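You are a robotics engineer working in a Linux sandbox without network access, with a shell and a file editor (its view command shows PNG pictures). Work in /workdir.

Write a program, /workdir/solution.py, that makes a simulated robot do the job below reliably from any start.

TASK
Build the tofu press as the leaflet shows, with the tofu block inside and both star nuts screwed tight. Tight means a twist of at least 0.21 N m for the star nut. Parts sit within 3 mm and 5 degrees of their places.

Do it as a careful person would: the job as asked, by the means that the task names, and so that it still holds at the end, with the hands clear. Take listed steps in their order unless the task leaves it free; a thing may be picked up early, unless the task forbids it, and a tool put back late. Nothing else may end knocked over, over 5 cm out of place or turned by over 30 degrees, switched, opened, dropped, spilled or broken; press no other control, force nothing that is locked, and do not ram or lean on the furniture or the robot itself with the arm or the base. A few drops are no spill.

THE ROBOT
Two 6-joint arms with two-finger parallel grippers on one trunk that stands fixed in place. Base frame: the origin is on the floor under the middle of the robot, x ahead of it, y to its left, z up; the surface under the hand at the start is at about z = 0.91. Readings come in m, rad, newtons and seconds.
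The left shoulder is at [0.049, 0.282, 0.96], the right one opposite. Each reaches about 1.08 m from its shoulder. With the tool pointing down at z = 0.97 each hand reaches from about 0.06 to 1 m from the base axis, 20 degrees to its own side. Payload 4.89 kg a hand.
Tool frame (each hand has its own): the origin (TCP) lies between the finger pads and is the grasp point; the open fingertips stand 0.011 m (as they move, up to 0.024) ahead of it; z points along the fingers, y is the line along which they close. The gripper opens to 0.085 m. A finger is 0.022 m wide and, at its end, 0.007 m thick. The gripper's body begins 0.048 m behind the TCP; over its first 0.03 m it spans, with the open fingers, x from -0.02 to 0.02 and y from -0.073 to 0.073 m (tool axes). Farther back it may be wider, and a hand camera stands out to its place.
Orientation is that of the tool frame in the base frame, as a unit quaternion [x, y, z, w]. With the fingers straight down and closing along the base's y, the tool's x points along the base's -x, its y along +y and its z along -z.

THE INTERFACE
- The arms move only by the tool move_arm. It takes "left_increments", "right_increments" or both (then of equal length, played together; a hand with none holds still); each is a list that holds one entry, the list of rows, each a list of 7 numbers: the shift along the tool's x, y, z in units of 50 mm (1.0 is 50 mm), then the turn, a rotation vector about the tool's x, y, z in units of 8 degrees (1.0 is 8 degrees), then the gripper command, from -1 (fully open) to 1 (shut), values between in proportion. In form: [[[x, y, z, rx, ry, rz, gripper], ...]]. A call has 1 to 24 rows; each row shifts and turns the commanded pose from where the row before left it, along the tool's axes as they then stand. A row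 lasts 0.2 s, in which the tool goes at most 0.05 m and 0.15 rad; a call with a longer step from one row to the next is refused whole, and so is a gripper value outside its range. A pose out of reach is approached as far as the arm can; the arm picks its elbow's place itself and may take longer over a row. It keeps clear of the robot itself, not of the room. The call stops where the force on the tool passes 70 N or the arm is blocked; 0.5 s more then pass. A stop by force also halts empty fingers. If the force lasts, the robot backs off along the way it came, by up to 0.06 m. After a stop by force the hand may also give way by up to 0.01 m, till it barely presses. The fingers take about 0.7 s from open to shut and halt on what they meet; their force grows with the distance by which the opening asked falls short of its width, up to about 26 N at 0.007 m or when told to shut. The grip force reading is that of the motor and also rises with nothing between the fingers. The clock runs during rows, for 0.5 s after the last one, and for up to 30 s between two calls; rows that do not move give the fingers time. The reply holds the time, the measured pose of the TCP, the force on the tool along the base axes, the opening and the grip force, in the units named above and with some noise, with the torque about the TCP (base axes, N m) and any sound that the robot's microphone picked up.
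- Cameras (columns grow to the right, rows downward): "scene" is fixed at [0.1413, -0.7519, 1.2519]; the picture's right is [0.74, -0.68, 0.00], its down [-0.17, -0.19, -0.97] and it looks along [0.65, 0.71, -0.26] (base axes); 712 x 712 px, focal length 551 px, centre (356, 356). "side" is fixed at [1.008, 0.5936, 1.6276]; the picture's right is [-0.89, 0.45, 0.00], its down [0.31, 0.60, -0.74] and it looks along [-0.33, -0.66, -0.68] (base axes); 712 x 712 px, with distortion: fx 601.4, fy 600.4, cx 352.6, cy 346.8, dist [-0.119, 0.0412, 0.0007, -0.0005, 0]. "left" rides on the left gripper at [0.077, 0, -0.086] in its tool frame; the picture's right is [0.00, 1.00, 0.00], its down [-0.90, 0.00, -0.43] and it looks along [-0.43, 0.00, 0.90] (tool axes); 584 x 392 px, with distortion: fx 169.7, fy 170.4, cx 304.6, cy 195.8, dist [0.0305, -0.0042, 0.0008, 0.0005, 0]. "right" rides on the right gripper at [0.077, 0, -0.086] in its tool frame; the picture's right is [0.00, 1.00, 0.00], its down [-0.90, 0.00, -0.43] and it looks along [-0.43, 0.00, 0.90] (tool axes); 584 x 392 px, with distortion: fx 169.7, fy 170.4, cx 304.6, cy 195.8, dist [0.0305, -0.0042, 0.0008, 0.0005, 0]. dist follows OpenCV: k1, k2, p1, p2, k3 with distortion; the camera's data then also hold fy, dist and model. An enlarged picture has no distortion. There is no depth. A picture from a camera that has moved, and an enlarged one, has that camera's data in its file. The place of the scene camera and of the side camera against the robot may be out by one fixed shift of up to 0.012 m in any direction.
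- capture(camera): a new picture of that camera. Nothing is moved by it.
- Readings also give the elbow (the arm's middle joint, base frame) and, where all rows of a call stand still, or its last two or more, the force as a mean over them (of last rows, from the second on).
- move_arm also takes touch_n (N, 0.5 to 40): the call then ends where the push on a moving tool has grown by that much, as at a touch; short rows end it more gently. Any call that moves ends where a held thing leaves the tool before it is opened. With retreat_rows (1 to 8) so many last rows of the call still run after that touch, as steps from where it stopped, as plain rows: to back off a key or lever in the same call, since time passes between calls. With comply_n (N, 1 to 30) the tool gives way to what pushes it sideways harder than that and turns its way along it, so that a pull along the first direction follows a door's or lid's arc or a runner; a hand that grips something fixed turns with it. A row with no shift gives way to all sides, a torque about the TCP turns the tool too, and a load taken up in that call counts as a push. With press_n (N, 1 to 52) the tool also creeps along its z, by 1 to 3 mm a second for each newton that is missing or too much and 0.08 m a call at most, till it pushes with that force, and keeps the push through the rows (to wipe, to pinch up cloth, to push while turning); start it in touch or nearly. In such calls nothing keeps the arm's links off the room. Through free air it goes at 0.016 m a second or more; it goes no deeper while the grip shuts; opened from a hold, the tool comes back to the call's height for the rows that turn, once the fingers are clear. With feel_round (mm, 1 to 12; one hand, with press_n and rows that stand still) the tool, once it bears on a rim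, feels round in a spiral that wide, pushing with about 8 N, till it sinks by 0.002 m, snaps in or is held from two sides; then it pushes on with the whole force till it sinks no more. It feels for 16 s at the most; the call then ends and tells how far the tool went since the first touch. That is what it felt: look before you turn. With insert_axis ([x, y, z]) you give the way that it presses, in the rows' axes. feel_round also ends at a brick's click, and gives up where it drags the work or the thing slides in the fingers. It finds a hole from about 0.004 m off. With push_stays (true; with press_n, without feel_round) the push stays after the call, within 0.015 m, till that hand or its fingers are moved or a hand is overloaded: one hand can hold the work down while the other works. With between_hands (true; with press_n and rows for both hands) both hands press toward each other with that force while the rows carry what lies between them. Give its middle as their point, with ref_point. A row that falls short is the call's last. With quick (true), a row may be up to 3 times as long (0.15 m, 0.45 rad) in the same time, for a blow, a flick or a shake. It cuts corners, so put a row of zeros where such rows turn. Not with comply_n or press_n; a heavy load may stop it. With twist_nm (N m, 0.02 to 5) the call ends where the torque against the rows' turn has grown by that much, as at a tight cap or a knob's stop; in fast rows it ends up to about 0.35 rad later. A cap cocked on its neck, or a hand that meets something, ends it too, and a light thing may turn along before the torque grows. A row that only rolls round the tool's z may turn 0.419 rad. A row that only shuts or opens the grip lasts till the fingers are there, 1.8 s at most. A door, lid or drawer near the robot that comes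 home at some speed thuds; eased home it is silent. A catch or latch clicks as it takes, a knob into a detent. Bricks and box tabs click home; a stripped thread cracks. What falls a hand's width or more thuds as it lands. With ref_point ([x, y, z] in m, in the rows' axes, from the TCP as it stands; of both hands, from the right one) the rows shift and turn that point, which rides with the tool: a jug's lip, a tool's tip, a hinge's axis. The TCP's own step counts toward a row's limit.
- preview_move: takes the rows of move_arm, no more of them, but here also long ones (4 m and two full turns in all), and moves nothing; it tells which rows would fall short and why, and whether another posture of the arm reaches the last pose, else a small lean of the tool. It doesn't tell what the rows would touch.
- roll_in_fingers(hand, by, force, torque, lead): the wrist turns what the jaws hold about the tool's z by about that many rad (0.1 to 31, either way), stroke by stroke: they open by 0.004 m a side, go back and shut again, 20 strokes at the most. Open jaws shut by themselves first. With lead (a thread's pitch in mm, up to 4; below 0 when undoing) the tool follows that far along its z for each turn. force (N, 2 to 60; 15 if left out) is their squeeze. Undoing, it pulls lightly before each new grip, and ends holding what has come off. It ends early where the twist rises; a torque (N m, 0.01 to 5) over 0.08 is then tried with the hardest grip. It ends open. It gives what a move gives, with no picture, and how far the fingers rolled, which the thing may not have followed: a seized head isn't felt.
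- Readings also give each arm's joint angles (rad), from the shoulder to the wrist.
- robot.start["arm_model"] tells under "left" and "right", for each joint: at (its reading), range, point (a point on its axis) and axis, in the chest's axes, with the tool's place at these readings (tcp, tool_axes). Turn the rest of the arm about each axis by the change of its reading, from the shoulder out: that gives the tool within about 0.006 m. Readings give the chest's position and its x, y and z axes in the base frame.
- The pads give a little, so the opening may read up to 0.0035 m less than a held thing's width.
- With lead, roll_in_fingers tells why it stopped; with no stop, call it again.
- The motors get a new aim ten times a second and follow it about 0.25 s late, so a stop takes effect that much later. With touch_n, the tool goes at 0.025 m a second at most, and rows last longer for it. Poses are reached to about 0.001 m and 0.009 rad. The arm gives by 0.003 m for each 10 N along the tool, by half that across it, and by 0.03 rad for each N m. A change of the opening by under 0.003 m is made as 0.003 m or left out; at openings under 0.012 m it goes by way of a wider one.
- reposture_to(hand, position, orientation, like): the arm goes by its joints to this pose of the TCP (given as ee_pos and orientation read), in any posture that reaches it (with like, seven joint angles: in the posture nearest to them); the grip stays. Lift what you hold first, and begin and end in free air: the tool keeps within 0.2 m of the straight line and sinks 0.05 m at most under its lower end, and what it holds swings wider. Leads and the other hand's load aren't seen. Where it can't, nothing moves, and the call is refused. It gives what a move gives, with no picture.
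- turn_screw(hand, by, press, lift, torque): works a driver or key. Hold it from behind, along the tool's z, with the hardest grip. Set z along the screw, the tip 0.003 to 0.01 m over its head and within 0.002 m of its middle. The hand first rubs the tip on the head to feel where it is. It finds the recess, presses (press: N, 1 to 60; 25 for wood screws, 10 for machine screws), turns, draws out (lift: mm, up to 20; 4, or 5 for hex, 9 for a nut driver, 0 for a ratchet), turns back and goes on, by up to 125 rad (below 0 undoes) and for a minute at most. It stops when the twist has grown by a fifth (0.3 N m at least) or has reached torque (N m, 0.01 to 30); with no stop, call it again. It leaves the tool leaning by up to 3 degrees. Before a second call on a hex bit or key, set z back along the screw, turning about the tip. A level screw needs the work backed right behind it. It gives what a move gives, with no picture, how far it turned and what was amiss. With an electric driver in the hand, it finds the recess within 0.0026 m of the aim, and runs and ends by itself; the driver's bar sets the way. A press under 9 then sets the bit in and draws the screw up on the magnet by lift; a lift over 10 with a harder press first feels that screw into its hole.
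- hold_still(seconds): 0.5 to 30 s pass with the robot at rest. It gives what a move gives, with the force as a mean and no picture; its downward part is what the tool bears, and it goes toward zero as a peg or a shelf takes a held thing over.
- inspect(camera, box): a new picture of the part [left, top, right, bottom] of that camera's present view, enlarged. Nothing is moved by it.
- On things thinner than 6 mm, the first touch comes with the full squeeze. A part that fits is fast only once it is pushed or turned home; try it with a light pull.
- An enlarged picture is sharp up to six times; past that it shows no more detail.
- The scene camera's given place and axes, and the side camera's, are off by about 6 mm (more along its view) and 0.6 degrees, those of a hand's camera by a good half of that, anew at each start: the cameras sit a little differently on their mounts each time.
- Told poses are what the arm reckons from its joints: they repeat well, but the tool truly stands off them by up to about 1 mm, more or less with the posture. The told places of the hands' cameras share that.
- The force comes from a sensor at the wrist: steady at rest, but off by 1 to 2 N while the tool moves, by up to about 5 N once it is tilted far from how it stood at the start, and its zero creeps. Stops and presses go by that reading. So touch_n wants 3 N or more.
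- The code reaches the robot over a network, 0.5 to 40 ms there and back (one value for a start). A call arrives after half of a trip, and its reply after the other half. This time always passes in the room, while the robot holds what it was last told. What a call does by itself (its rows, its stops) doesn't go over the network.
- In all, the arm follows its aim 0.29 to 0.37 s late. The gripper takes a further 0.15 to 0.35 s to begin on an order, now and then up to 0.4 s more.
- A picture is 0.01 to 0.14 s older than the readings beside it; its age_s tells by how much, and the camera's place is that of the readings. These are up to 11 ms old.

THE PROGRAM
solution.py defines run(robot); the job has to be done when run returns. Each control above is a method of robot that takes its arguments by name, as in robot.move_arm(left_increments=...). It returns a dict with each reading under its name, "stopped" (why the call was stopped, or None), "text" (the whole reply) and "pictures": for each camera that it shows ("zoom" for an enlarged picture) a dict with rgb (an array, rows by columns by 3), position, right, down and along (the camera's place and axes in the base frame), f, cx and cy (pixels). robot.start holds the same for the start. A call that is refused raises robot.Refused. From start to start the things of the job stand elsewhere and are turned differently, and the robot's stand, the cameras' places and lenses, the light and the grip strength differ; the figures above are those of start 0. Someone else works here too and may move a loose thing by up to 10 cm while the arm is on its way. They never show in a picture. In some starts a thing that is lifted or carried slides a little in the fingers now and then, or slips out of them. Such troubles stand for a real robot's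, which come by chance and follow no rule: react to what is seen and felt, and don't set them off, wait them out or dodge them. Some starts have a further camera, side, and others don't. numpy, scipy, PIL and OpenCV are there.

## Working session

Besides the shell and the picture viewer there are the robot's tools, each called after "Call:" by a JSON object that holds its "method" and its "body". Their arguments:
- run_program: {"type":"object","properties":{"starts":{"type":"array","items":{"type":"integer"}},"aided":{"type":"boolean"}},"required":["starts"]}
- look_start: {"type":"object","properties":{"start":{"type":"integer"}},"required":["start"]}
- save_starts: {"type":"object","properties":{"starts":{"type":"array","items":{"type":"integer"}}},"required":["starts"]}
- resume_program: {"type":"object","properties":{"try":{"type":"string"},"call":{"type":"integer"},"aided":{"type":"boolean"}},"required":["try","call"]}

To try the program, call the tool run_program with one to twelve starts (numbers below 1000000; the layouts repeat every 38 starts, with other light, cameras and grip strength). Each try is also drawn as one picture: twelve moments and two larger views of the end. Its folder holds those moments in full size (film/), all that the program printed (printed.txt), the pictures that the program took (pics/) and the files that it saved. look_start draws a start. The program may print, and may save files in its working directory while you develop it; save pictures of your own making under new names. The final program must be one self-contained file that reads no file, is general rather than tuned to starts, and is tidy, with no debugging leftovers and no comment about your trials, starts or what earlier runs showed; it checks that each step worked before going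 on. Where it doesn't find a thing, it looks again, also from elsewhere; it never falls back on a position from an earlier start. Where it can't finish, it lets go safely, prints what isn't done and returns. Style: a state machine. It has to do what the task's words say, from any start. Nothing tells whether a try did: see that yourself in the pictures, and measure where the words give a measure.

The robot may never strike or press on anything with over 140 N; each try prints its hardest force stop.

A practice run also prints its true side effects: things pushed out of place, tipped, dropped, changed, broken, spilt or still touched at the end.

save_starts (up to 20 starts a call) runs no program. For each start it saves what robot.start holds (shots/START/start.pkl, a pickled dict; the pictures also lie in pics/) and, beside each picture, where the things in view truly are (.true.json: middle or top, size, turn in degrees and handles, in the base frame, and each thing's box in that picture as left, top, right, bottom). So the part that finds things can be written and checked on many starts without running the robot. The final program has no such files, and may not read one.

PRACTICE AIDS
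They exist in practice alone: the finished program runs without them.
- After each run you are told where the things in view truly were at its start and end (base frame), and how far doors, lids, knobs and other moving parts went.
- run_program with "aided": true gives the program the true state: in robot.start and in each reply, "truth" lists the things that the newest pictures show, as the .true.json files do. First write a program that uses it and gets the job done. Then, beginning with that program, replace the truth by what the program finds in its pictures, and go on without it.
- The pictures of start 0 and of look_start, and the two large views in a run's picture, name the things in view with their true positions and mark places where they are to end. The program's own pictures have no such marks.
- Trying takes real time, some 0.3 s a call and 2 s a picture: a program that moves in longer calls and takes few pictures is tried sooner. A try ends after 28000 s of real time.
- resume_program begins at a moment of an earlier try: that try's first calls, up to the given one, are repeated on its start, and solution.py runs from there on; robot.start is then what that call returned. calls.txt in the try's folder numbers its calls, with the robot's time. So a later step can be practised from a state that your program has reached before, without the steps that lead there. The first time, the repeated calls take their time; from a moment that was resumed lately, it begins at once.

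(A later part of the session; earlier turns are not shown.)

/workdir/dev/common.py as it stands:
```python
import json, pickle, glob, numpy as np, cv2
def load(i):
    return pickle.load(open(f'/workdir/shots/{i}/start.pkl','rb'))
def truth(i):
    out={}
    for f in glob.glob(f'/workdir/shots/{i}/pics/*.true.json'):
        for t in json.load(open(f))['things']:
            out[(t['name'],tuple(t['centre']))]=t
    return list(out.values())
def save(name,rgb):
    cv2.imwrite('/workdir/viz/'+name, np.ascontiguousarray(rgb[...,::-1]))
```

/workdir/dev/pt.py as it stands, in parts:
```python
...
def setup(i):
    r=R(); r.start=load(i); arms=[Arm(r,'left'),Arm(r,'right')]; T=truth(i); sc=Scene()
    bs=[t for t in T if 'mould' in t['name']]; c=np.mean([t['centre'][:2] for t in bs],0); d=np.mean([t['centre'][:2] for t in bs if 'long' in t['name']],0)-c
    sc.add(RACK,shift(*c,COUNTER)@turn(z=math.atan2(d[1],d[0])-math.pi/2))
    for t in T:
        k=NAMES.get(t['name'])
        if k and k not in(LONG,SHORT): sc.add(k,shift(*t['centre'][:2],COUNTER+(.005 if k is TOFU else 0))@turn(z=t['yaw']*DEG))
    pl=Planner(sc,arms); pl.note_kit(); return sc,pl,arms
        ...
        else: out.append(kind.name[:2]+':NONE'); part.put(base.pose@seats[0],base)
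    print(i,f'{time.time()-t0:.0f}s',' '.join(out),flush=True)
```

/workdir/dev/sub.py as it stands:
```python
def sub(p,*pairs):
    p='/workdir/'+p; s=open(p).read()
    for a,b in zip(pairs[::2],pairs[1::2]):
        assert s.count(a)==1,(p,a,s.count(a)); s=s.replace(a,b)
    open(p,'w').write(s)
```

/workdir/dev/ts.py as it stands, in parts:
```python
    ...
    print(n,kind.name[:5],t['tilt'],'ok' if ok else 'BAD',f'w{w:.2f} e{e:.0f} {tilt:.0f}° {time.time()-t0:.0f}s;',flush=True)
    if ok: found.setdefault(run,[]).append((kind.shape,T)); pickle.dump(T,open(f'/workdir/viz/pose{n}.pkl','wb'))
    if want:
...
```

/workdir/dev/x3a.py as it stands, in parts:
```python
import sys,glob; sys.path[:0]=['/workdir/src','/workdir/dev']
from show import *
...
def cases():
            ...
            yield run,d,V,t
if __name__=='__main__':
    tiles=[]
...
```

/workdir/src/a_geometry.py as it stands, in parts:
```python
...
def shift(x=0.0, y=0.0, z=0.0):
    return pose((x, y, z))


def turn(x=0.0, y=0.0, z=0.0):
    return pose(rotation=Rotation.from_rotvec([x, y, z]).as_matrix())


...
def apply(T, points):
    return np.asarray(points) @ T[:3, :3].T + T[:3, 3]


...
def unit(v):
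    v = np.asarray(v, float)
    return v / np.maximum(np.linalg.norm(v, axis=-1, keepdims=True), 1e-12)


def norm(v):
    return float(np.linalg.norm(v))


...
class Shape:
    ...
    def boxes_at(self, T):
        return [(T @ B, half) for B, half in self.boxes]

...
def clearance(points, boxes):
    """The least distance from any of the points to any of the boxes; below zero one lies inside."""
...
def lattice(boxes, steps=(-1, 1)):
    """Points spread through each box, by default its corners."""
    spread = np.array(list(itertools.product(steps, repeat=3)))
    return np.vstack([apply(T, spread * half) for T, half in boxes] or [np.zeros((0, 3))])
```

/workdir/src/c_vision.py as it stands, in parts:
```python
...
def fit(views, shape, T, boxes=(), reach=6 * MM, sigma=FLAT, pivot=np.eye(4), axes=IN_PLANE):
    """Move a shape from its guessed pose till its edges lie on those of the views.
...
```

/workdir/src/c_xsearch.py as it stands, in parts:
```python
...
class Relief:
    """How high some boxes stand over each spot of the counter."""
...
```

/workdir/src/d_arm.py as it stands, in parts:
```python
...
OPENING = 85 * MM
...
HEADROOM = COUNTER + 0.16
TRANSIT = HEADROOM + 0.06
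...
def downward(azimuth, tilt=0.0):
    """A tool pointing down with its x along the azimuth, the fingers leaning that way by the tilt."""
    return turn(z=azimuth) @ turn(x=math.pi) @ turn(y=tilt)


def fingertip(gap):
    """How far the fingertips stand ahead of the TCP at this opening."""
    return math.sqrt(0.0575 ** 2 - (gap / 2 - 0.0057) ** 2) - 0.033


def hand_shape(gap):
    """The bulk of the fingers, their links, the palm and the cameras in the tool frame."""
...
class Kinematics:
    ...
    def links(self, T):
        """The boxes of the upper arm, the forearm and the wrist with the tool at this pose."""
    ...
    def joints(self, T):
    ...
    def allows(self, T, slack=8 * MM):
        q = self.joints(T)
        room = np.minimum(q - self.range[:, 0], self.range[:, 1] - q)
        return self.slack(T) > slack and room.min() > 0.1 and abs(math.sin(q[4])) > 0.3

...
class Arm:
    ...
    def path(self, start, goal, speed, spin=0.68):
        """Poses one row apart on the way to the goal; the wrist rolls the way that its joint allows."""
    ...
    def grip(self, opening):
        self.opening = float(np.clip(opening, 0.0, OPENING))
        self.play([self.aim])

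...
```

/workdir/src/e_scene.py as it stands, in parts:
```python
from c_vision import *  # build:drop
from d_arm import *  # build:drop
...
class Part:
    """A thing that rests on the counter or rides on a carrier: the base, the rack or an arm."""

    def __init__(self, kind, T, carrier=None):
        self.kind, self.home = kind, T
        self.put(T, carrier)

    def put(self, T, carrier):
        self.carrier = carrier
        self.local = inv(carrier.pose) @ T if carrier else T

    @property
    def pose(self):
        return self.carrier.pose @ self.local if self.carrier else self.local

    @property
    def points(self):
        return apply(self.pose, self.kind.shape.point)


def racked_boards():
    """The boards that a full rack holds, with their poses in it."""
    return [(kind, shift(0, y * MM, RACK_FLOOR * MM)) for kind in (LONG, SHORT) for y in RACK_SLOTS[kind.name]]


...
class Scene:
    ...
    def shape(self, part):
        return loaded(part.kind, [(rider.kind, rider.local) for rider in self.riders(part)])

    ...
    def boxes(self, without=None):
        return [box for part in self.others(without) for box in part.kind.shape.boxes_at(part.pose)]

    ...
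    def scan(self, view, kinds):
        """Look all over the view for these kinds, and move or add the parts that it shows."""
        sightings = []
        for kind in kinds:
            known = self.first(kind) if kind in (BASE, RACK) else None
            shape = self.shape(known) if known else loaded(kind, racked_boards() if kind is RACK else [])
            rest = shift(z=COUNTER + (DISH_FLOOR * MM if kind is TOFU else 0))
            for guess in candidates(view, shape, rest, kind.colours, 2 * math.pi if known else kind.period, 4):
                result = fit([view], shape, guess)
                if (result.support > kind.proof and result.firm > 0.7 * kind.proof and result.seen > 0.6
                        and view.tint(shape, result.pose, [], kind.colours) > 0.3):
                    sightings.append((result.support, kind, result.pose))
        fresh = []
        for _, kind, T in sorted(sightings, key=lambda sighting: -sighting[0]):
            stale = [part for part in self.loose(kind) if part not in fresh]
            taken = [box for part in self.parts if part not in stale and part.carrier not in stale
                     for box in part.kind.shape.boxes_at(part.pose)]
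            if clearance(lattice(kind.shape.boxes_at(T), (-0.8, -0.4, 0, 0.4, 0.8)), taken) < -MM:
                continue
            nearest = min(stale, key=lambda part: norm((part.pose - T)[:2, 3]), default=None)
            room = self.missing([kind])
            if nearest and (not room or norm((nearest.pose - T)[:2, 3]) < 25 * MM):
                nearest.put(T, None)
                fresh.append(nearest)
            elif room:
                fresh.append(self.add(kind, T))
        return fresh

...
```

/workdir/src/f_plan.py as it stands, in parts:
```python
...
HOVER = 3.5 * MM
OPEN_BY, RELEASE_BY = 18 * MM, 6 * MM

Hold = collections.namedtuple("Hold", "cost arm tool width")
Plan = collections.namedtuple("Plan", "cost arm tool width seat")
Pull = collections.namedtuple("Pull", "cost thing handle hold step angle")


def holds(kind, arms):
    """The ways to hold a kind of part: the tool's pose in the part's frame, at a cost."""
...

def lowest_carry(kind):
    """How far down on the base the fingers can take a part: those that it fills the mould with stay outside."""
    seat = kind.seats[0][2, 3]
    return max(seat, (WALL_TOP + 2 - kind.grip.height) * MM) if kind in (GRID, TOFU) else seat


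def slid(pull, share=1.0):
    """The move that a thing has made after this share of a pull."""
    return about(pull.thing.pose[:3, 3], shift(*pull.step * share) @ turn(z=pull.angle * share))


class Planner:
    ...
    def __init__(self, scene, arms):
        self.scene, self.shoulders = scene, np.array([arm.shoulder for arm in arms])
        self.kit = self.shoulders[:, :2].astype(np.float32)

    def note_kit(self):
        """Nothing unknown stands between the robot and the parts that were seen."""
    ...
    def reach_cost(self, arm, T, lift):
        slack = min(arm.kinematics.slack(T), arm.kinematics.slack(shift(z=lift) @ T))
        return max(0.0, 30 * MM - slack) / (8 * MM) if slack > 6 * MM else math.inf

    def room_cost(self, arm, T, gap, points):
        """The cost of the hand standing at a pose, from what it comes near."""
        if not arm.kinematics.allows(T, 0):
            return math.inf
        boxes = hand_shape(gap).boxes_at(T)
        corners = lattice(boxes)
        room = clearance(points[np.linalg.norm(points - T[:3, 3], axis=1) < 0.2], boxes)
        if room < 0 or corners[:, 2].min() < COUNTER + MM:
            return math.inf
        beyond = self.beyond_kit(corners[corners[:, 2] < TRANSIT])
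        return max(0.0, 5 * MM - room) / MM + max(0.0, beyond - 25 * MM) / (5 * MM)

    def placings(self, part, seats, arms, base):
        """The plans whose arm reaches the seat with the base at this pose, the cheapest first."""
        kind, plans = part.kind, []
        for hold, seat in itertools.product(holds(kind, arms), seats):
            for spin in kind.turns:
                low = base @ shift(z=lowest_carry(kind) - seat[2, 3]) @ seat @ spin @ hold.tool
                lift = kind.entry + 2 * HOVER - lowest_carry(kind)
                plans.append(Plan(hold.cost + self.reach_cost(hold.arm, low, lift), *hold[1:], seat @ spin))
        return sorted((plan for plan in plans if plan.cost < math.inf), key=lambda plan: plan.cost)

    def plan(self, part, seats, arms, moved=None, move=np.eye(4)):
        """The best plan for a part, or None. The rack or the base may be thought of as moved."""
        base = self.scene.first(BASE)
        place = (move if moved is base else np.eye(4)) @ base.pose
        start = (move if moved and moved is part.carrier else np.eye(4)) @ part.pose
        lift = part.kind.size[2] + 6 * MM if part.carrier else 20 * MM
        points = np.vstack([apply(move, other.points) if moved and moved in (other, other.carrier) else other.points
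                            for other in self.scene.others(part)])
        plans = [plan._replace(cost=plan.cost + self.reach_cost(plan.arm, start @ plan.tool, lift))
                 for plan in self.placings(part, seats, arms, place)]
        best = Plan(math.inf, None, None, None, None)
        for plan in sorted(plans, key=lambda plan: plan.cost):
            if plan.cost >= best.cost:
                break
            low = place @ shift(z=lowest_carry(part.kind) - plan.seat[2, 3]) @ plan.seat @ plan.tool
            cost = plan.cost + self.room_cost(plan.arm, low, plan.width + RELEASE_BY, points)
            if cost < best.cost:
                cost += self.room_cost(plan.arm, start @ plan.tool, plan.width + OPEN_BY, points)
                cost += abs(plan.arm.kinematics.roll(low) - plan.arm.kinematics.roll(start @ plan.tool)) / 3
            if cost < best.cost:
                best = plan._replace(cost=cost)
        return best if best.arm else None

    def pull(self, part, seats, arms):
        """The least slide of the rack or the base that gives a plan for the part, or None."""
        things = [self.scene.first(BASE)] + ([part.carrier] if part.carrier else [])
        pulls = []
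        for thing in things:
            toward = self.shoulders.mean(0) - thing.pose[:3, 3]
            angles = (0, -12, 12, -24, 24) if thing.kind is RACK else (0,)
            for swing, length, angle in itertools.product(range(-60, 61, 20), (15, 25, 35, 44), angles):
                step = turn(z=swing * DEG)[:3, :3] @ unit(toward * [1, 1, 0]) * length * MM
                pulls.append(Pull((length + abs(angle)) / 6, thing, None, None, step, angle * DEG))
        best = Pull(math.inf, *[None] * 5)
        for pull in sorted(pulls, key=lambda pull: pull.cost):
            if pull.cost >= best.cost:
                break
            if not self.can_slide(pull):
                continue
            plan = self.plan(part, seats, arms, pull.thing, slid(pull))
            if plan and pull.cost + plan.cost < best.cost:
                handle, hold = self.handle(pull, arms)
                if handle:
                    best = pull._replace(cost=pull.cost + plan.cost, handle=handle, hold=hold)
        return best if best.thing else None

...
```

```bash
cd /workdir; python - <<'E'
import sys; sys.path.insert(0,'/workdir/dev')
from sub import sub
sub('src/e_scene.py','from c_vision import *  # build:drop','from c_xsearch import *  # build:drop',
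'''    """A thing that rests on the counter or rides on a carrier: the base, the rack or an arm."""

    def __init__(self, kind, T, carrier=None):
        self.kind, self.home = kind, T
        self.put(T, carrier)

    def put(self, T, carrier):
        self.carrier = carrier
        self.local = inv(carrier.pose) @ T if carrier else T

    @property
    def pose(self):
        return self.carrier.pose @ self.local if self.carrier else self.local
''','''    """A thing that rests on the counter or rides on a carrier: the base, the rack or an arm.

    Its home is where it was first seen. One that has fallen keeps the views that tell how it lies.
    """

    def __init__(self, kind, T, carrier=None):
        self.kind = kind
        self.put(T, carrier)
        self.origin = (carrier, self.local)

    def put(self, T, carrier, views=()):
        self.carrier, self.views = carrier, list(views)
        self.local = inv(carrier.pose) @ T if carrier else T

    @property
    def pose(self):
        return self.carrier.pose @ self.local if self.carrier else self.local

    @property
    def home(self):
        carrier, local = self.origin
        return carrier.pose @ local if carrier else local
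''',
'''            if nearest and (not room or norm((nearest.pose - T)[:2, 3]) < 25 * MM):
                nearest.put(T, None)
''','''            moved = nearest and norm((nearest.pose - T)[:2, 3]) > 25 * MM
            if nearest and not (room and moved):
                nearest.origin = (None, T) if moved else nearest.origin
                nearest.put(T, None)
''',
'''                result = fit([view], shape, guess)
''','''                ends = kind.turns if kind is BASE and known else BASE.turns if kind is RACK else [np.eye(4)]
                result = max((fit([view], shape, guess @ end) for end in ends), key=lambda result: result.support)
''')
sub('src/e_scene.py','''                ends = kind.turns if kind is BASE and known else BASE.turns if kind is RACK else [np.eye(4)]
                result = max((fit([view], shape, guess @ end) for end in ends), key=lambda result: result.support)
''','''                ways = [guess, guess @ turn(z=math.pi)] if known or kind is RACK else [guess]
                result = max((fit([view], shape, T) for T in ways), key=lambda result: result.support)
''')
sub('src/f_plan.py','OPEN_BY, RELEASE_BY = 18 * MM, 6 * MM','OPEN_BY, RELEASE_BY = 12 * MM, 6 * MM\nSTAND_OFF = 30 * MM',
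'''Pull = collections.namedtuple("Pull", "cost thing handle hold step angle")
''','''Pull = collections.namedtuple("Pull", "cost thing handle hold step angle")
Rescue = collections.namedtuple("Rescue", "cost first second meeting")
''',
'''def lowest_carry(kind):''','''def pinches(kind, arms):
    """All ways to get a kind of part between the pads, from any side."""
    faces = [(spin @ turn(), width * MM) for spin in kind.turns[:len(kind.turns) // 2]
             for width in (kind.grip.width, *kind.grip.others)] + [(turn(x=math.pi / 2), kind.size[2])]
    for (face, width), angle in itertools.product(faces, range(0, 360, 15)):
        frame = shift(*kind.middle) @ face @ turn(y=angle * DEG)
        x, y, z = apply(inv(frame), kind.shape.point).T
        for offset in (0, -15, 15, -30, 30, -42, 42):
            pads = [z[(np.abs(x - offset * MM) < 7 * MM) & (np.abs(y - side * width / 2) < 1.1 * MM)] for side in (-1, 1)]
            for depth, cost in ((14, 0), (8.5, 1), (6, 3)) if min(map(len, pads)) else ():
                tool = frame @ shift(offset * MM, 0, max(map(min, pads)) + depth * MM - fingertip(width))
                for arm, spin in itertools.product(arms, (turn(), turn(z=math.pi))):
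                    yield Hold(cost + abs(offset) / 15, arm, tool @ spin, width)


def backed(kind, hold, margin):
    """The tool's pose in the part's frame, drawn back from a hold till the fingertips are clear by the margin."""
    x, _, z = apply(inv(hold.tool), kind.shape.point).T
    return hold.tool @ shift(z=z[np.abs(x) < 15 * MM].min() - fingertip(hold.width) - margin)


def lean(T):
    """How far a tool is from pointing straight down."""
    return math.acos(np.clip(-T[2, 2], -1, 1))


def first_lift(kind):
    """How far a part has to go straight up to come free."""
    return kind.size[2] + 6 * MM if kind in (LONG, SHORT) else 20 * MM


def lowest_carry(kind):''',
'''        self.kit = self.shoulders[:, :2].astype(np.float32)
''','''        self.kit = self.shoulders[:, :2].astype(np.float32)
        self.random, self.whim = np.random.default_rng(0), 0
''',
'''        return max(0.0, 5 * MM - room) / MM + max(0.0, beyond - 25 * MM) / (5 * MM)
''','''        return max(0.0, 5 * MM - room) / MM + max(0.0, beyond - 25 * MM) / (5 * MM) + self.whim * self.random.random()
''',
'''        for hold, seat in itertools.product(holds(kind, arms), seats):
''','''        for hold, (rank, seat) in itertools.product(holds(kind, arms), enumerate(seats)):
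''',
'''                plans.append(Plan(hold.cost + self.reach_cost(hold.arm, low, lift), *hold[1:], seat @ spin))
        return sorted((plan for plan in plans if plan.cost < math.inf), key=lambda plan: plan.cost)
''','''                plans.append(Plan(hold.cost + 3 * rank + self.reach_cost(hold.arm, low, lift), *hold[1:], seat @ spin))
        return cheapest(plans)
''',
'''def slid(pull, share=1.0):''','''def at_seat(kind, plan, base):
    """The tool's pose at which a plan lets go of the part."""
    return base @ shift(z=lowest_carry(kind) - plan.seat[2, 3]) @ plan.seat @ plan.tool


def cheapest(options):
    return sorted((option for option in options if option.cost < math.inf), key=lambda option: option.cost)


def dearer(option, cost):
    return option._replace(cost=option.cost + cost)


def slid(pull, share=1.0):''',
'''            for spin in kind.turns:
                low = base @ shift(z=lowest_carry(kind) - seat[2, 3]) @ seat @ spin @ hold.tool
                lift = kind.entry + 2 * HOVER - lowest_carry(kind)
                plans.append(Plan(hold.cost + 3 * rank + self.reach_cost(hold.arm, low, lift), *hold[1:], seat @ spin))
''','''            for plan in (Plan(*hold, seat @ spin) for spin in kind.turns):
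                lift = kind.entry + 2 * HOVER - lowest_carry(kind)
                plans.append(dearer(plan, 3 * rank + self.reach_cost(plan.arm, at_seat(kind, plan, base), lift)))
''',
'''        lift = part.kind.size[2] + 6 * MM if part.carrier else 20 * MM
''','',
'''        plans = [plan._replace(cost=plan.cost + self.reach_cost(plan.arm, start @ plan.tool, lift))
                 for plan in self.placings(part, seats, arms, place)]
        best = Plan(math.inf, None, None, None, None)
        for plan in sorted(plans, key=lambda plan: plan.cost):
            if plan.cost >= best.cost:
                break
            low = place @ shift(z=lowest_carry(part.kind) - plan.seat[2, 3]) @ plan.seat @ plan.tool
''','''        plans = [dearer(plan, self.reach_cost(plan.arm, start @ plan.tool, first_lift(part.kind)))
                 for plan in self.placings(part, seats, arms, place) if lean(start @ plan.tool) < STEEPEST]
        best = Plan(math.inf, None, None, None, None)
        for plan in cheapest(plans):
            if plan.cost >= best.cost:
                break
            low = at_seat(part.kind, plan, place)
''',
'STAND_OFF = 30 * MM','STAND_OFF = 30 * MM\nSTEEPEST = 56 * DEG',
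'''        for pull in sorted(pulls, key=lambda pull: pull.cost):''','''        for pull in cheapest(pulls):''')
open('/workdir/src/f_plan.py','a').write('''
    def setting(self, part, hold):
        """The cost of setting a held part down upright at its home, and the tool's pose for it."""
        points = self.scene.points(part)
        options = [(math.inf, None)]
        if clearance(points, part.kind.shape.boxes_at(shift(z=2 * MM) @ part.home)) > -MM:
            for T in (part.home @ spin @ hold.tool for spin in part.kind.turns):
                if lean(T) < STEEPEST:
                    cost = lean(T) / (12 * DEG) + self.reach_cost(hold.arm, T, 30 * MM)
                    options.append((cost + self.room_cost(hold.arm, T, hold.width + RELEASE_BY, points), T))
        return min(options, key=lambda option: option[0])

    def pickings(self, part, arms):
        """The pinches that get at a part as it lies, the cheapest first."""
        kind, options = part.kind, []
        points, relief = self.scene.points(part), Relief(self.scene.boxes(part))
        for hold in pinches(kind, arms):
            T, gap = part.pose @ hold.tool, hold.width + OPEN_BY
            cost = lean(T) / (12 * DEG) + self.reach_cost(hold.arm, T, 25 * MM) if lean(T) < STEEPEST else math.inf
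            if (cost < math.inf and relief.gap(lattice(hand_shape(gap).boxes_at(T), (-1, 0, 1))) > 1.2 * MM
                    and clearance(kind.shape.point, hand_shape(hold.width + 2 * MM).boxes_at(hold.tool)) > 0):
                cost += self.room_cost(hold.arm, T, gap, points)
                cost += self.room_cost(hold.arm, part.pose @ backed(kind, hold, STAND_OFF), gap, points) / 4
                options.append(dearer(hold, cost))
        return cheapest(options)

    def rescue(self, part, seats, arms):
        """How to right a part that lies wrong: by setting it down upright, or by handing it to the other hand."""
        kind, points, base = part.kind, self.scene.points(part), self.scene.first(BASE).pose
        firsts = self.pickings(part, arms)
        if kind in (LONG, SHORT):
            options = []
            seconds = [dearer(plan, self.room_cost(plan.arm, at_seat(kind, plan, base), plan.width + RELEASE_BY, points))
                       for plan in self.placings(part, seats, arms, base)]
        else:
            options = [Rescue(hold.cost + self.setting(part, hold)[0], hold, None, None) for hold in firsts]
            seconds = [dearer(hold, 8 + self.setting(part, hold)[0]) for hold in holds(kind, arms)]
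        best = min(options + [Rescue(math.inf, None, None, None)], key=lambda option: option.cost)
        pairs = [Rescue(first.cost + second.cost, first, second, None)
                 for first, second in itertools.product(firsts, seconds) if first.arm is not second.arm]
        for pair in cheapest(pairs)[:3000]:
            if pair.cost >= best.cost:
                break
            pair = dearer(pair, self.crowding(kind, pair.first, pair.second))
            if pair.cost < best.cost - 0.5:
                best = min([best] + self.meetings(pair), key=lambda option: option.cost)
        return best if best.cost < math.inf else None

    @staticmethod
    def crowding(kind, first, second):
        """The cost of two hands holding one part, from how near they come to each other."""
        giver = hand_shape(first.width + RELEASE_BY).boxes_at(first.tool)
        room = math.inf
        for gap, tool in ((second.width, second.tool), (second.width + OPEN_BY, backed(kind, second, 0))):
            taker = hand_shape(gap).boxes_at(tool)
            for a, b in ((giver, taker), (taker, giver)):
                room = min(room, clearance(lattice(a, (-1, 0, 1)), b))
                if room < HANDS_APART:
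                    return math.inf
        return max(0.0, 15 * MM - room) / (2 * MM)

    def meetings(self, pair):
        """The rescue with the best pose of the part for its hand-over, over the middle of the kit; or nothing."""
        giver, taker = pair.first, pair.second
        across = unit(giver.tool[:3, 2] - taker.tool[:3, 2])
        down = giver.tool[:3, 2] + taker.tool[:3, 2] + 0.01 * taker.tool[:3, 0]
        down = unit(down - across * (down @ across))
        frame = pose((giver.tool + taker.tool)[:3, 3] / 2, np.stack([across, np.cross(down, across), down], 1))
        middle = np.mean([self.scene.first(kind).home[:3, 3] for kind in (BASE, TOFU, LID)], 0)
        way = math.atan2(*(taker.arm.shoulder - giver.arm.shoulder)[1::-1])
        stances = itertools.product((0, 20, -20, 40, -40), (0, 20, -20, 45, -45, 90, -90), (0, 20, -20), (0, 50))
        for swing, roll, pitch, rise in sorted(stances, key=norm):
            T = (shift(*middle[:2], TRANSIT + rise * MM) @ downward(way + swing * DEG, pitch * DEG)
                 @ turn(x=roll * DEG) @ inv(frame))
            tools = [(hold.arm.kinematics, T @ hold.tool) for hold in (giver, taker)]
            if all(kinematics.allows(tool, 40 * MM) and lean(tool) < 95 * DEG for kinematics, tool in tools):
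                a, b = (kinematics.links(tool) + hand_shape(OPENING).boxes_at(tool)[-3:] for kinematics, tool in tools)
                if lattice(a + b)[:, 2].min() > HEADROOM - 20 * MM and clearance(lattice(a[:3], (-1, 0, 1)), b) > 30 * MM:
                    return [pair._replace(cost=pair.cost + norm((swing, roll, pitch, rise)) / 20, meeting=T)]
        return []
''')
sub('src/f_plan.py','STEEPEST = 56 * DEG','STEEPEST = 56 * DEG\nHANDS_APART = 3 * MM')
E
cat > dev/tr.py <<'E'
"""tr.py [n...] : offline test of the rescue planner on dropped parts."""
import sys,time,glob,os; sys.path[:0]=['/workdir/src','/workdir/dev']
from x3a import *
from pt import *
KINDS={k.name:k for k in (BASE,RACK,LONG,SHORT,GRID,TOFU,LID,BAR,NUT)}
def desc(h,P): 
    T=P@h.tool; tip=apply(h.tool,[0,0,fingertip(h.width)])/MM
    return f"{h.arm.side[0]} w{h.width/MM:.0f} tip{tip.round().astype(int).tolist()} lean{lean(T)/DEG:.0f} c{h.cost:.1f}"
def build(n,run,d):
    i=int(run.split('start')[1]); sc,pl,arms=setup(i); kind=KINDS[d['kind']]; homes={k.name:[p.pose for p in sc.parts if p.kind is k] for k in KINDS.values()}
    sc.parts=[Part(KINDS[k],T) for k,T in d['parts']]
    for k in (TOFU,LID):
        if k is not kind and not sc.first(k): sc.parts.append(Part(k,homes[k.name][0]))
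    part=Part(kind,min(homes[kind.name],key=lambda T:min([-norm((p.pose-T)[:3,3]) for p in sc.parts if p.kind is kind]+[0]))); part.put(pickle.load(open(f'/workdir/viz/pose{n}.pkl','rb')),None); sc.parts.append(part)
    base=sc.first(BASE); seats=[s for s in kind.seats if not any(p.kind is kind and norm((p.pose-base.pose@s)[:3,3])<.01 for p in sc.parts)]
    return sc,pl,arms,part,seats
if __name__=='__main__':
  want=[int(a) for a in sys.argv[2:]]
  for n,(run,d,V,t) in enumerate(c for c in cases() if c[3]):
    if want and n not in want or not want and n%2!=int(sys.argv[1]) or not os.path.exists(f'/workdir/viz/pose{n}.pkl'): continue
    sc,pl,arms,part,seats=build(n,run,d); t0=time.time()
    p=pl.plan(part,seats,arms); out='direct '+desc(p,part.pose) if p else ''
    if not p or p.cost>12:
        r=pl.rescue(part,seats,arms)
        out+=f" | {len(pl.pickings(part,arms))} picks, "+('NONE' if not r else f"{r.cost:.1f} first {desc(r.first,part.pose)}"+(f" second {desc(r.second,r.meeting)} giver lean {lean(r.meeting@r.first.tool)/DEG:.0f}" if r.second else ' set down'))
    print(n,part.kind.name[:5],t['tilt'],out,f'{time.time()-t0:.0f}s',flush=True)
E
export OMP_NUM_THREADS=1 OPENBLAS_NUM_THREADS=1; cd dev; (timeout 570 python tr.py 0 > /tmp/a.txt 2>&1 & timeout 570 python tr.py 1 > /tmp/b.txt 2>&1; wait); sort -n /tmp/a.txt /tmp/b.txt
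```

```text
0 drain 0  | 0 picks, NONE 1s
1 tofu 0 direct l w52 tip[0, 0, 15] lean0 c1.8 0s
3 bar 0 direct l w26 tip[0, 0, 3] lean1 c0.0 0s
4 star  60  | 3 picks, 19.5 first r w30 tip[3, 5, 17] lean31 c15.7 set down 2s
5 star  180  | 452 picks, NONE 50s
6 lid 0 direct l w22 tip[0, 0, 15] lean1 c0.1 0s
7 bar 0 direct l w26 tip[0, 0, 3] lean0 c0.0 0s
8 star  0  | 33 picks, 2.6 first l w30 tip[8, 13, 14] lean2 c2.6 set down 9s
9 star  180  | 436 picks, NONE 52s
10 long  15 direct l w10 tip[0, 0, 32] lean30 c9.1 0s
11 long  115  | 0 picks, NONE 3s
12 short 90  | 68 picks, NONE 187s
13 short 90  | 308 picks, NONE 198s
14 star  60  | 55 picks, 27.2 first r w30 tip[-4, 0, 15] lean26 c23.4 set down 3s
15 star  60  | 94 picks, 7.1 first l w30 tip[-4, 0, 15] lean28 c3.3 set down 3s
16 short 28  | 84 picks, NONE 67s
20 long  90  | 0 picks, NONE 3s
22 short 14 direct l w10 tip[3, 0, 36] lean33 c4.2 0s
24 bar 0  | 2 picks, 17.8 first l w26 tip[65, 0, 12] lean45 c14.0 set down 2s
26 star  90  | 0 picks, NONE 2s
28 short 112  | 46 picks, NONE 97s
30 tofu 4 direct l w52 tip[0, 0, 15] lean5 c2.0 0s
32 long  0 direct l w10 tip[12, 0, 32] lean20 c7.2 0s
34 short 73  | 0 picks, NONE 1s
36 star  0 direct l w30 tip[0, 0, 9] lean5 c0.1 0s
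38 drain 0 direct l w55 tip[0, 0, 3] lean3 c1.8 0s
40 bar 0 direct l w26 tip[0, 0, 3] lean2 c0.0 0s
42 star  0 direct l w30 tip[0, 0, 9] lean1 c0.1 1s
```

```bash
cd /workdir/dev; export OMP_NUM_THREADS=1 OPENBLAS_NUM_THREADS=1; cat > tr2.py <<'E'
from tr import *
C=[c for c in cases() if c[3]]
for n in (13,5):
    run,d,V,t=C[n]; sc,pl,arms,part,seats=build(n,run,d); kind=part.kind
    F=pl.pickings(part,arms); S=list(holds(kind,arms))
    k=0
    for f in F[:150]:
        for s in S:
            if s.arm is f.arm: continue
            c=pl.crowding(kind,f,s)
            if c<math.inf and k<3:
                k+=1; print(desc(f,part.pose),'|',desc(s,np.eye(4)),c)
                giver,taker=f,s
                across = unit(giver.tool[:3, 2] - taker.tool[:3, 2])
                down = giver.tool[:3, 2] + taker.tool[:3, 2] + 0.01 * taker.tool[:3, 0]
                down = unit(down - across * (down @ across))
                frame = pose((giver.tool + taker.tool)[:3, 3] / 2, np.stack([across, np.cross(down, across), down], 1))
                middle = np.mean([sc.first(kind).home[:3, 3] for kind in (BASE, TOFU, LID)], 0)
                way = math.atan2(*(taker.arm.shoulder - giver.arm.shoulder)[1::-1])
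                for swing,roll in ((0,0),(20,0),(-20,0),(0,45)):
                    T=shift(*middle[:2],TRANSIT)@downward(way+swing*DEG)@turn(x=roll*DEG)@inv(frame)
                    tools = [(hold.arm.kinematics, T @ hold.tool) for hold in (giver, taker)]
                    a, b = (kinematics.links(tool) + hand_shape(OPENING).boxes_at(tool)[-3:] for kinematics, tool in tools)
                    print('   ',[(kin.allows(tool,.04),round(lean(tool)/DEG),kin.joints(tool).round(1)) for kin,tool in tools],round(lattice(a+b)[:,2].min(),3),round(clearance(lattice(a[:3], (-1, 0, 1)), b),3))
        if k>=3: break
E
python tr2.py
```

```text
l w50 tip[-30, -9, 25] lean4 c2.3 | r w10 tip[3, 0, 36] lean30 c3.0 1.161564502612785
    [(True, 45, array([0.1, 0.2, 1.7, 2. , 0.8, 2.8])), (True, 45, array([0.2, 0.3, 1.5, 2. , 0.8, 0.3]))] 0.893 0.19
    [(np.False_, 45, array([ 0.2,  0.1,  1.8,  2.4,  0.9, -3. ])), (True, 45, array([ 0.2,  0.4,  1.2,  1.5,  0.8, -0.2]))] 0.888 0.172
    [(True, 45, array([0.1, 0.3, 1.4, 1.5, 0.8, 2.3])), (True, 45, array([0.2, 0.2, 1.7, 2.4, 0.9, 0.8]))] 0.891 0.184
    [(True, 60, array([0.2, 0.1, 2. , 3.1, 0.9, 2.8])), (True, 60, array([0.3, 0.2, 1.9, 3. , 1. , 0.2]))] 0.897 0.187
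l w50 tip[-30, -9, 25] lean4 c2.3 | r w10 tip[3, 0, 36] lean25 c4.0 1.6312866968692141
    [(True, 45, array([0.1, 0.2, 1.7, 2. , 0.8, 2.9])), (True, 45, array([0.2, 0.3, 1.5, 2. , 0.8, 0.3]))] 0.893 0.188
    [(True, 45, array([ 0.2,  0.1,  1.8,  2.4,  0.9, -2.9])), (True, 45, array([ 0.2,  0.4,  1.2,  1.5,  0.8, -0.2]))] 0.888 0.171
    [(True, 45, array([0.1, 0.3, 1.4, 1.5, 0.8, 2.4])), (True, 45, array([0.2, 0.2, 1.7, 2.4, 0.9, 0.8]))] 0.891 0.184
    [(True, 60, array([0.2, 0.1, 2. , 3.1, 0.9, 2.8])), (True, 60, array([0.3, 0.2, 1.9, 3. , 1. , 0.2]))] 0.897 0.185
l w50 tip[-30, -9, 25] lean4 c2.3 | r w10 tip[3, 0, 36] lean35 c5.0 0.7534412093751549
    [(True, 45, array([0.1, 0.2, 1.7, 2. , 0.8, 2.7])), (True, 45, array([0.2, 0.3, 1.5, 2. , 0.8, 0.3]))] 0.893 0.191
    [(np.False_, 45, array([ 0.2,  0.1,  1.8,  2.4,  0.9, -3.1])), (True, 45, array([ 0.2,  0.4,  1.2,  1.5,  0.8, -0.2]))] 0.888 0.174
    [(True, 45, array([0.1, 0.3, 1.4, 1.5, 0.8, 2.2])), (True, 45, array([0.2, 0.2, 1.7, 2.4, 0.9, 0.8]))] 0.891 0.184
    [(True, 60, array([0.2, 0.1, 2. , 3.1, 0.9, 2.7])), (True, 60, array([0.3, 0.2, 1.9, 3. , 1. , 0.2]))] 0.897 0.188
l w18 tip[0, 0, 6] lean2 c3.1 | r w30 tip[0, 0, 9] lean0 c3.0 5.874300637730423
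    [(False, 90, array([0.1, 0.7, 1.5, 3.8, 0.1, 0. ])), (np.False_, 90, array([-0.1,  0.4,  1.4,  0.3,  0.1, -3.1]))] 0.883 0.302
    [(True, 90, array([0.2, 0.6, 1.8, 3.9, 0.6, 0. ])), (np.False_, 90, array([-0.1,  0.7,  1.1,  0.2,  0.4, -3.1]))] 0.883 0.288
    [(np.False_, 90, array([ 0.2,  0.8,  0.9,  0.1,  0.2, -3.1])), (False, 90, array([-0.1,  0.5,  1.9,  4. ,  0.3,  0. ]))] 0.883 0.299
    [(False, 90, array([ 0.1,  0.7,  1.5,  3.8,  0.1, -0.8])), (False, 90, array([-0.1,  0.4,  1.4,  0.3,  0.1,  2.4]))] 0.883 0.303
l w18 tip[0, 0, 6] lean2 c3.1 | r w30 tip[0, 0, 9] lean0 c3.0 5.874300637730423
    [(False, 90, array([0.1, 0.7, 1.5, 3.8, 0.1, 1. ])), (np.False_, 90, array([-0.1,  0.4,  1.4,  0.3,  0.1, -3.1]))] 0.883 0.302
    [(True, 90, array([0.2, 0.6, 1.8, 3.9, 0.6, 1. ])), (np.False_, 90, array([-0.1,  0.7,  1.1,  0.2,  0.4, -3.1]))] 0.883 0.288
    [(False, 90, array([ 0.2,  0.8,  0.9,  0.1,  0.2, -2.1])), (False, 90, array([-0.1,  0.5,  1.9,  4. ,  0.3,  0. ]))] 0.883 0.299
    [(False, 90, array([0.1, 0.7, 1.5, 3.8, 0.1, 0.3])), (False, 90, array([-0.1,  0.4,  1.4,  0.3,  0.1,  2.4]))] 0.883 0.303
l w18 tip[0, 0, 6] lean2 c3.1 | r w30 tip[0, 0, 9] lean0 c3.0 5.874300637730423
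    [(False, 90, array([0.1, 0.7, 1.5, 3.8, 0.1, 2.1])), (np.False_, 90, array([-0.1,  0.4,  1.4,  0.3,  0.1, -3.1]))] 0.883 0.302
    [(True, 90, array([0.2, 0.6, 1.8, 3.9, 0.6, 2.1])), (np.False_, 90, array([-0.1,  0.7,  1.1,  0.2,  0.4, -3.1]))] 0.883 0.288
    [(False, 90, array([ 0.2,  0.8,  0.9,  0.1,  0.2, -1. ])), (False, 90, array([-0.1,  0.5,  1.9,  4. ,  0.3,  0. ]))] 0.883 0.299
    [(False, 90, array([0.1, 0.7, 1.5, 3.8, 0.1, 1.3])), (False, 90, array([-0.1,  0.4,  1.4,  0.3,  0.1,  2.4]))] 0.883 0.303
```

```bash
cd /workdir/dev; python - <<'E'
from common import *
for i in (0,5,13,24,31):
    T=truth(i); d=[t for t in T if 'dish' in t['name']][0]; f=[t for t in T if t['name']=='tofu block'][0]
    print({k:d[k] for k in d if k not in('box','name')},f['centre'],f['yaw'])
print([(t['name'],t['centre'],t.get('size')) for t in truth(24) if not any(k in t['name'] for k in('press','mould','tofu','nut','grid'))])
E
cd ..; grep -h "locate" runs/0[23]*/log.txt | grep -v "sup 0.[0-3]" | awk '{for(i=1;i<=NF;i++) if($i=="d"){s="";for(j=i+1;j<=NF;j++) s=s" "$j; gsub(/[\[\]]/,"",s); split(s,a," "); if(a[1]^2+a[2]^2>36) print}}' | cut -c1-130 | head
```

```text
{'centre': [0.534, -0.16, 0.915], 'size': [0.112, 0.08, 0.01], 'yaw': -112.0, 'tilt': 0, 'foot_top_z': [0.91, 0.92]} [0.534, -0.16, 0.931] -112.0
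{'centre': [0.525, 0.011, 0.915], 'size': [0.112, 0.08, 0.01], 'yaw': -129.0, 'tilt': 0, 'foot_top_z': [0.91, 0.92]} [0.525, 0.011, 0.931] -129.0
{'centre': [0.534, 0.011, 0.915], 'size': [0.112, 0.08, 0.01], 'yaw': -135.0, 'tilt': 0, 'foot_top_z': [0.91, 0.92]} [0.534, 0.011, 0.931] -135.0
{'centre': [0.524, -0.072, 0.915], 'size': [0.112, 0.08, 0.01], 'yaw': -143.0, 'tilt': 0, 'foot_top_z': [0.91, 0.92]} [0.524, -0.072, 0.931] -143.0
{'centre': [0.408, -0.101, 0.915], 'size': [0.112, 0.08, 0.01], 'yaw': -144.0, 'tilt': 0, 'foot_top_z': [0.91, 0.92]} [0.408, -0.101, 0.931] -144.0
[('trivet', [0.707, -0.325, 0.919], [0.18, 0.18, 0.018])]
[17]      v5 locate rack r12 sup 0.74 seen 0.84 d [ 4.33 -4.33  0.   -0.    0.   -0.31] 
[119]      v42 locate drain grid r12 sup 0.82 seen 1.00 d [ 3.7   5.79  0.    0.    0.   -0.4 ] 
[157]      v53 locate lid r12 sup 0.78 seen 0.94 d [-3.24  5.9   0.   -0.   -0.   -0.4 ] 
[196]      v65 locate star nut r12 sup 0.78 seen 1.00 d [-5.7   3.18 -0.   -0.    0.   -1.7 ] 
[216]      v71 locate star nut r12 sup 0.80 seen 1.00 d [-3.02  5.22 -0.   -0.   -0.   -0.44] 
[16]      v5 locate rack r12 sup 0.70 seen 0.87 d [-6.52  0.28 -0.    0.    0.   -0.61] 
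[90]      v26 locate drain grid r12 sup 0.44 seen 1.00 d [ 3.3   7.07 -0.   -0.    0.    0.5 ] 
[123]      v41 locate tofu r12 sup 0.76 seen 1.00 d [-6.9  -5.33  0.   -0.   -0.   -0.12] 
[147]      v48 locate bar r12 sup 0.67 seen 1.00 d [-10.39   4.42   0.     0.     0.     0.19] 
[185]      v58 locate base r8 sup 0.72 seen 0.80 d [-0.31 -6.57  0.   -0.   -0.   -4.55] 
```

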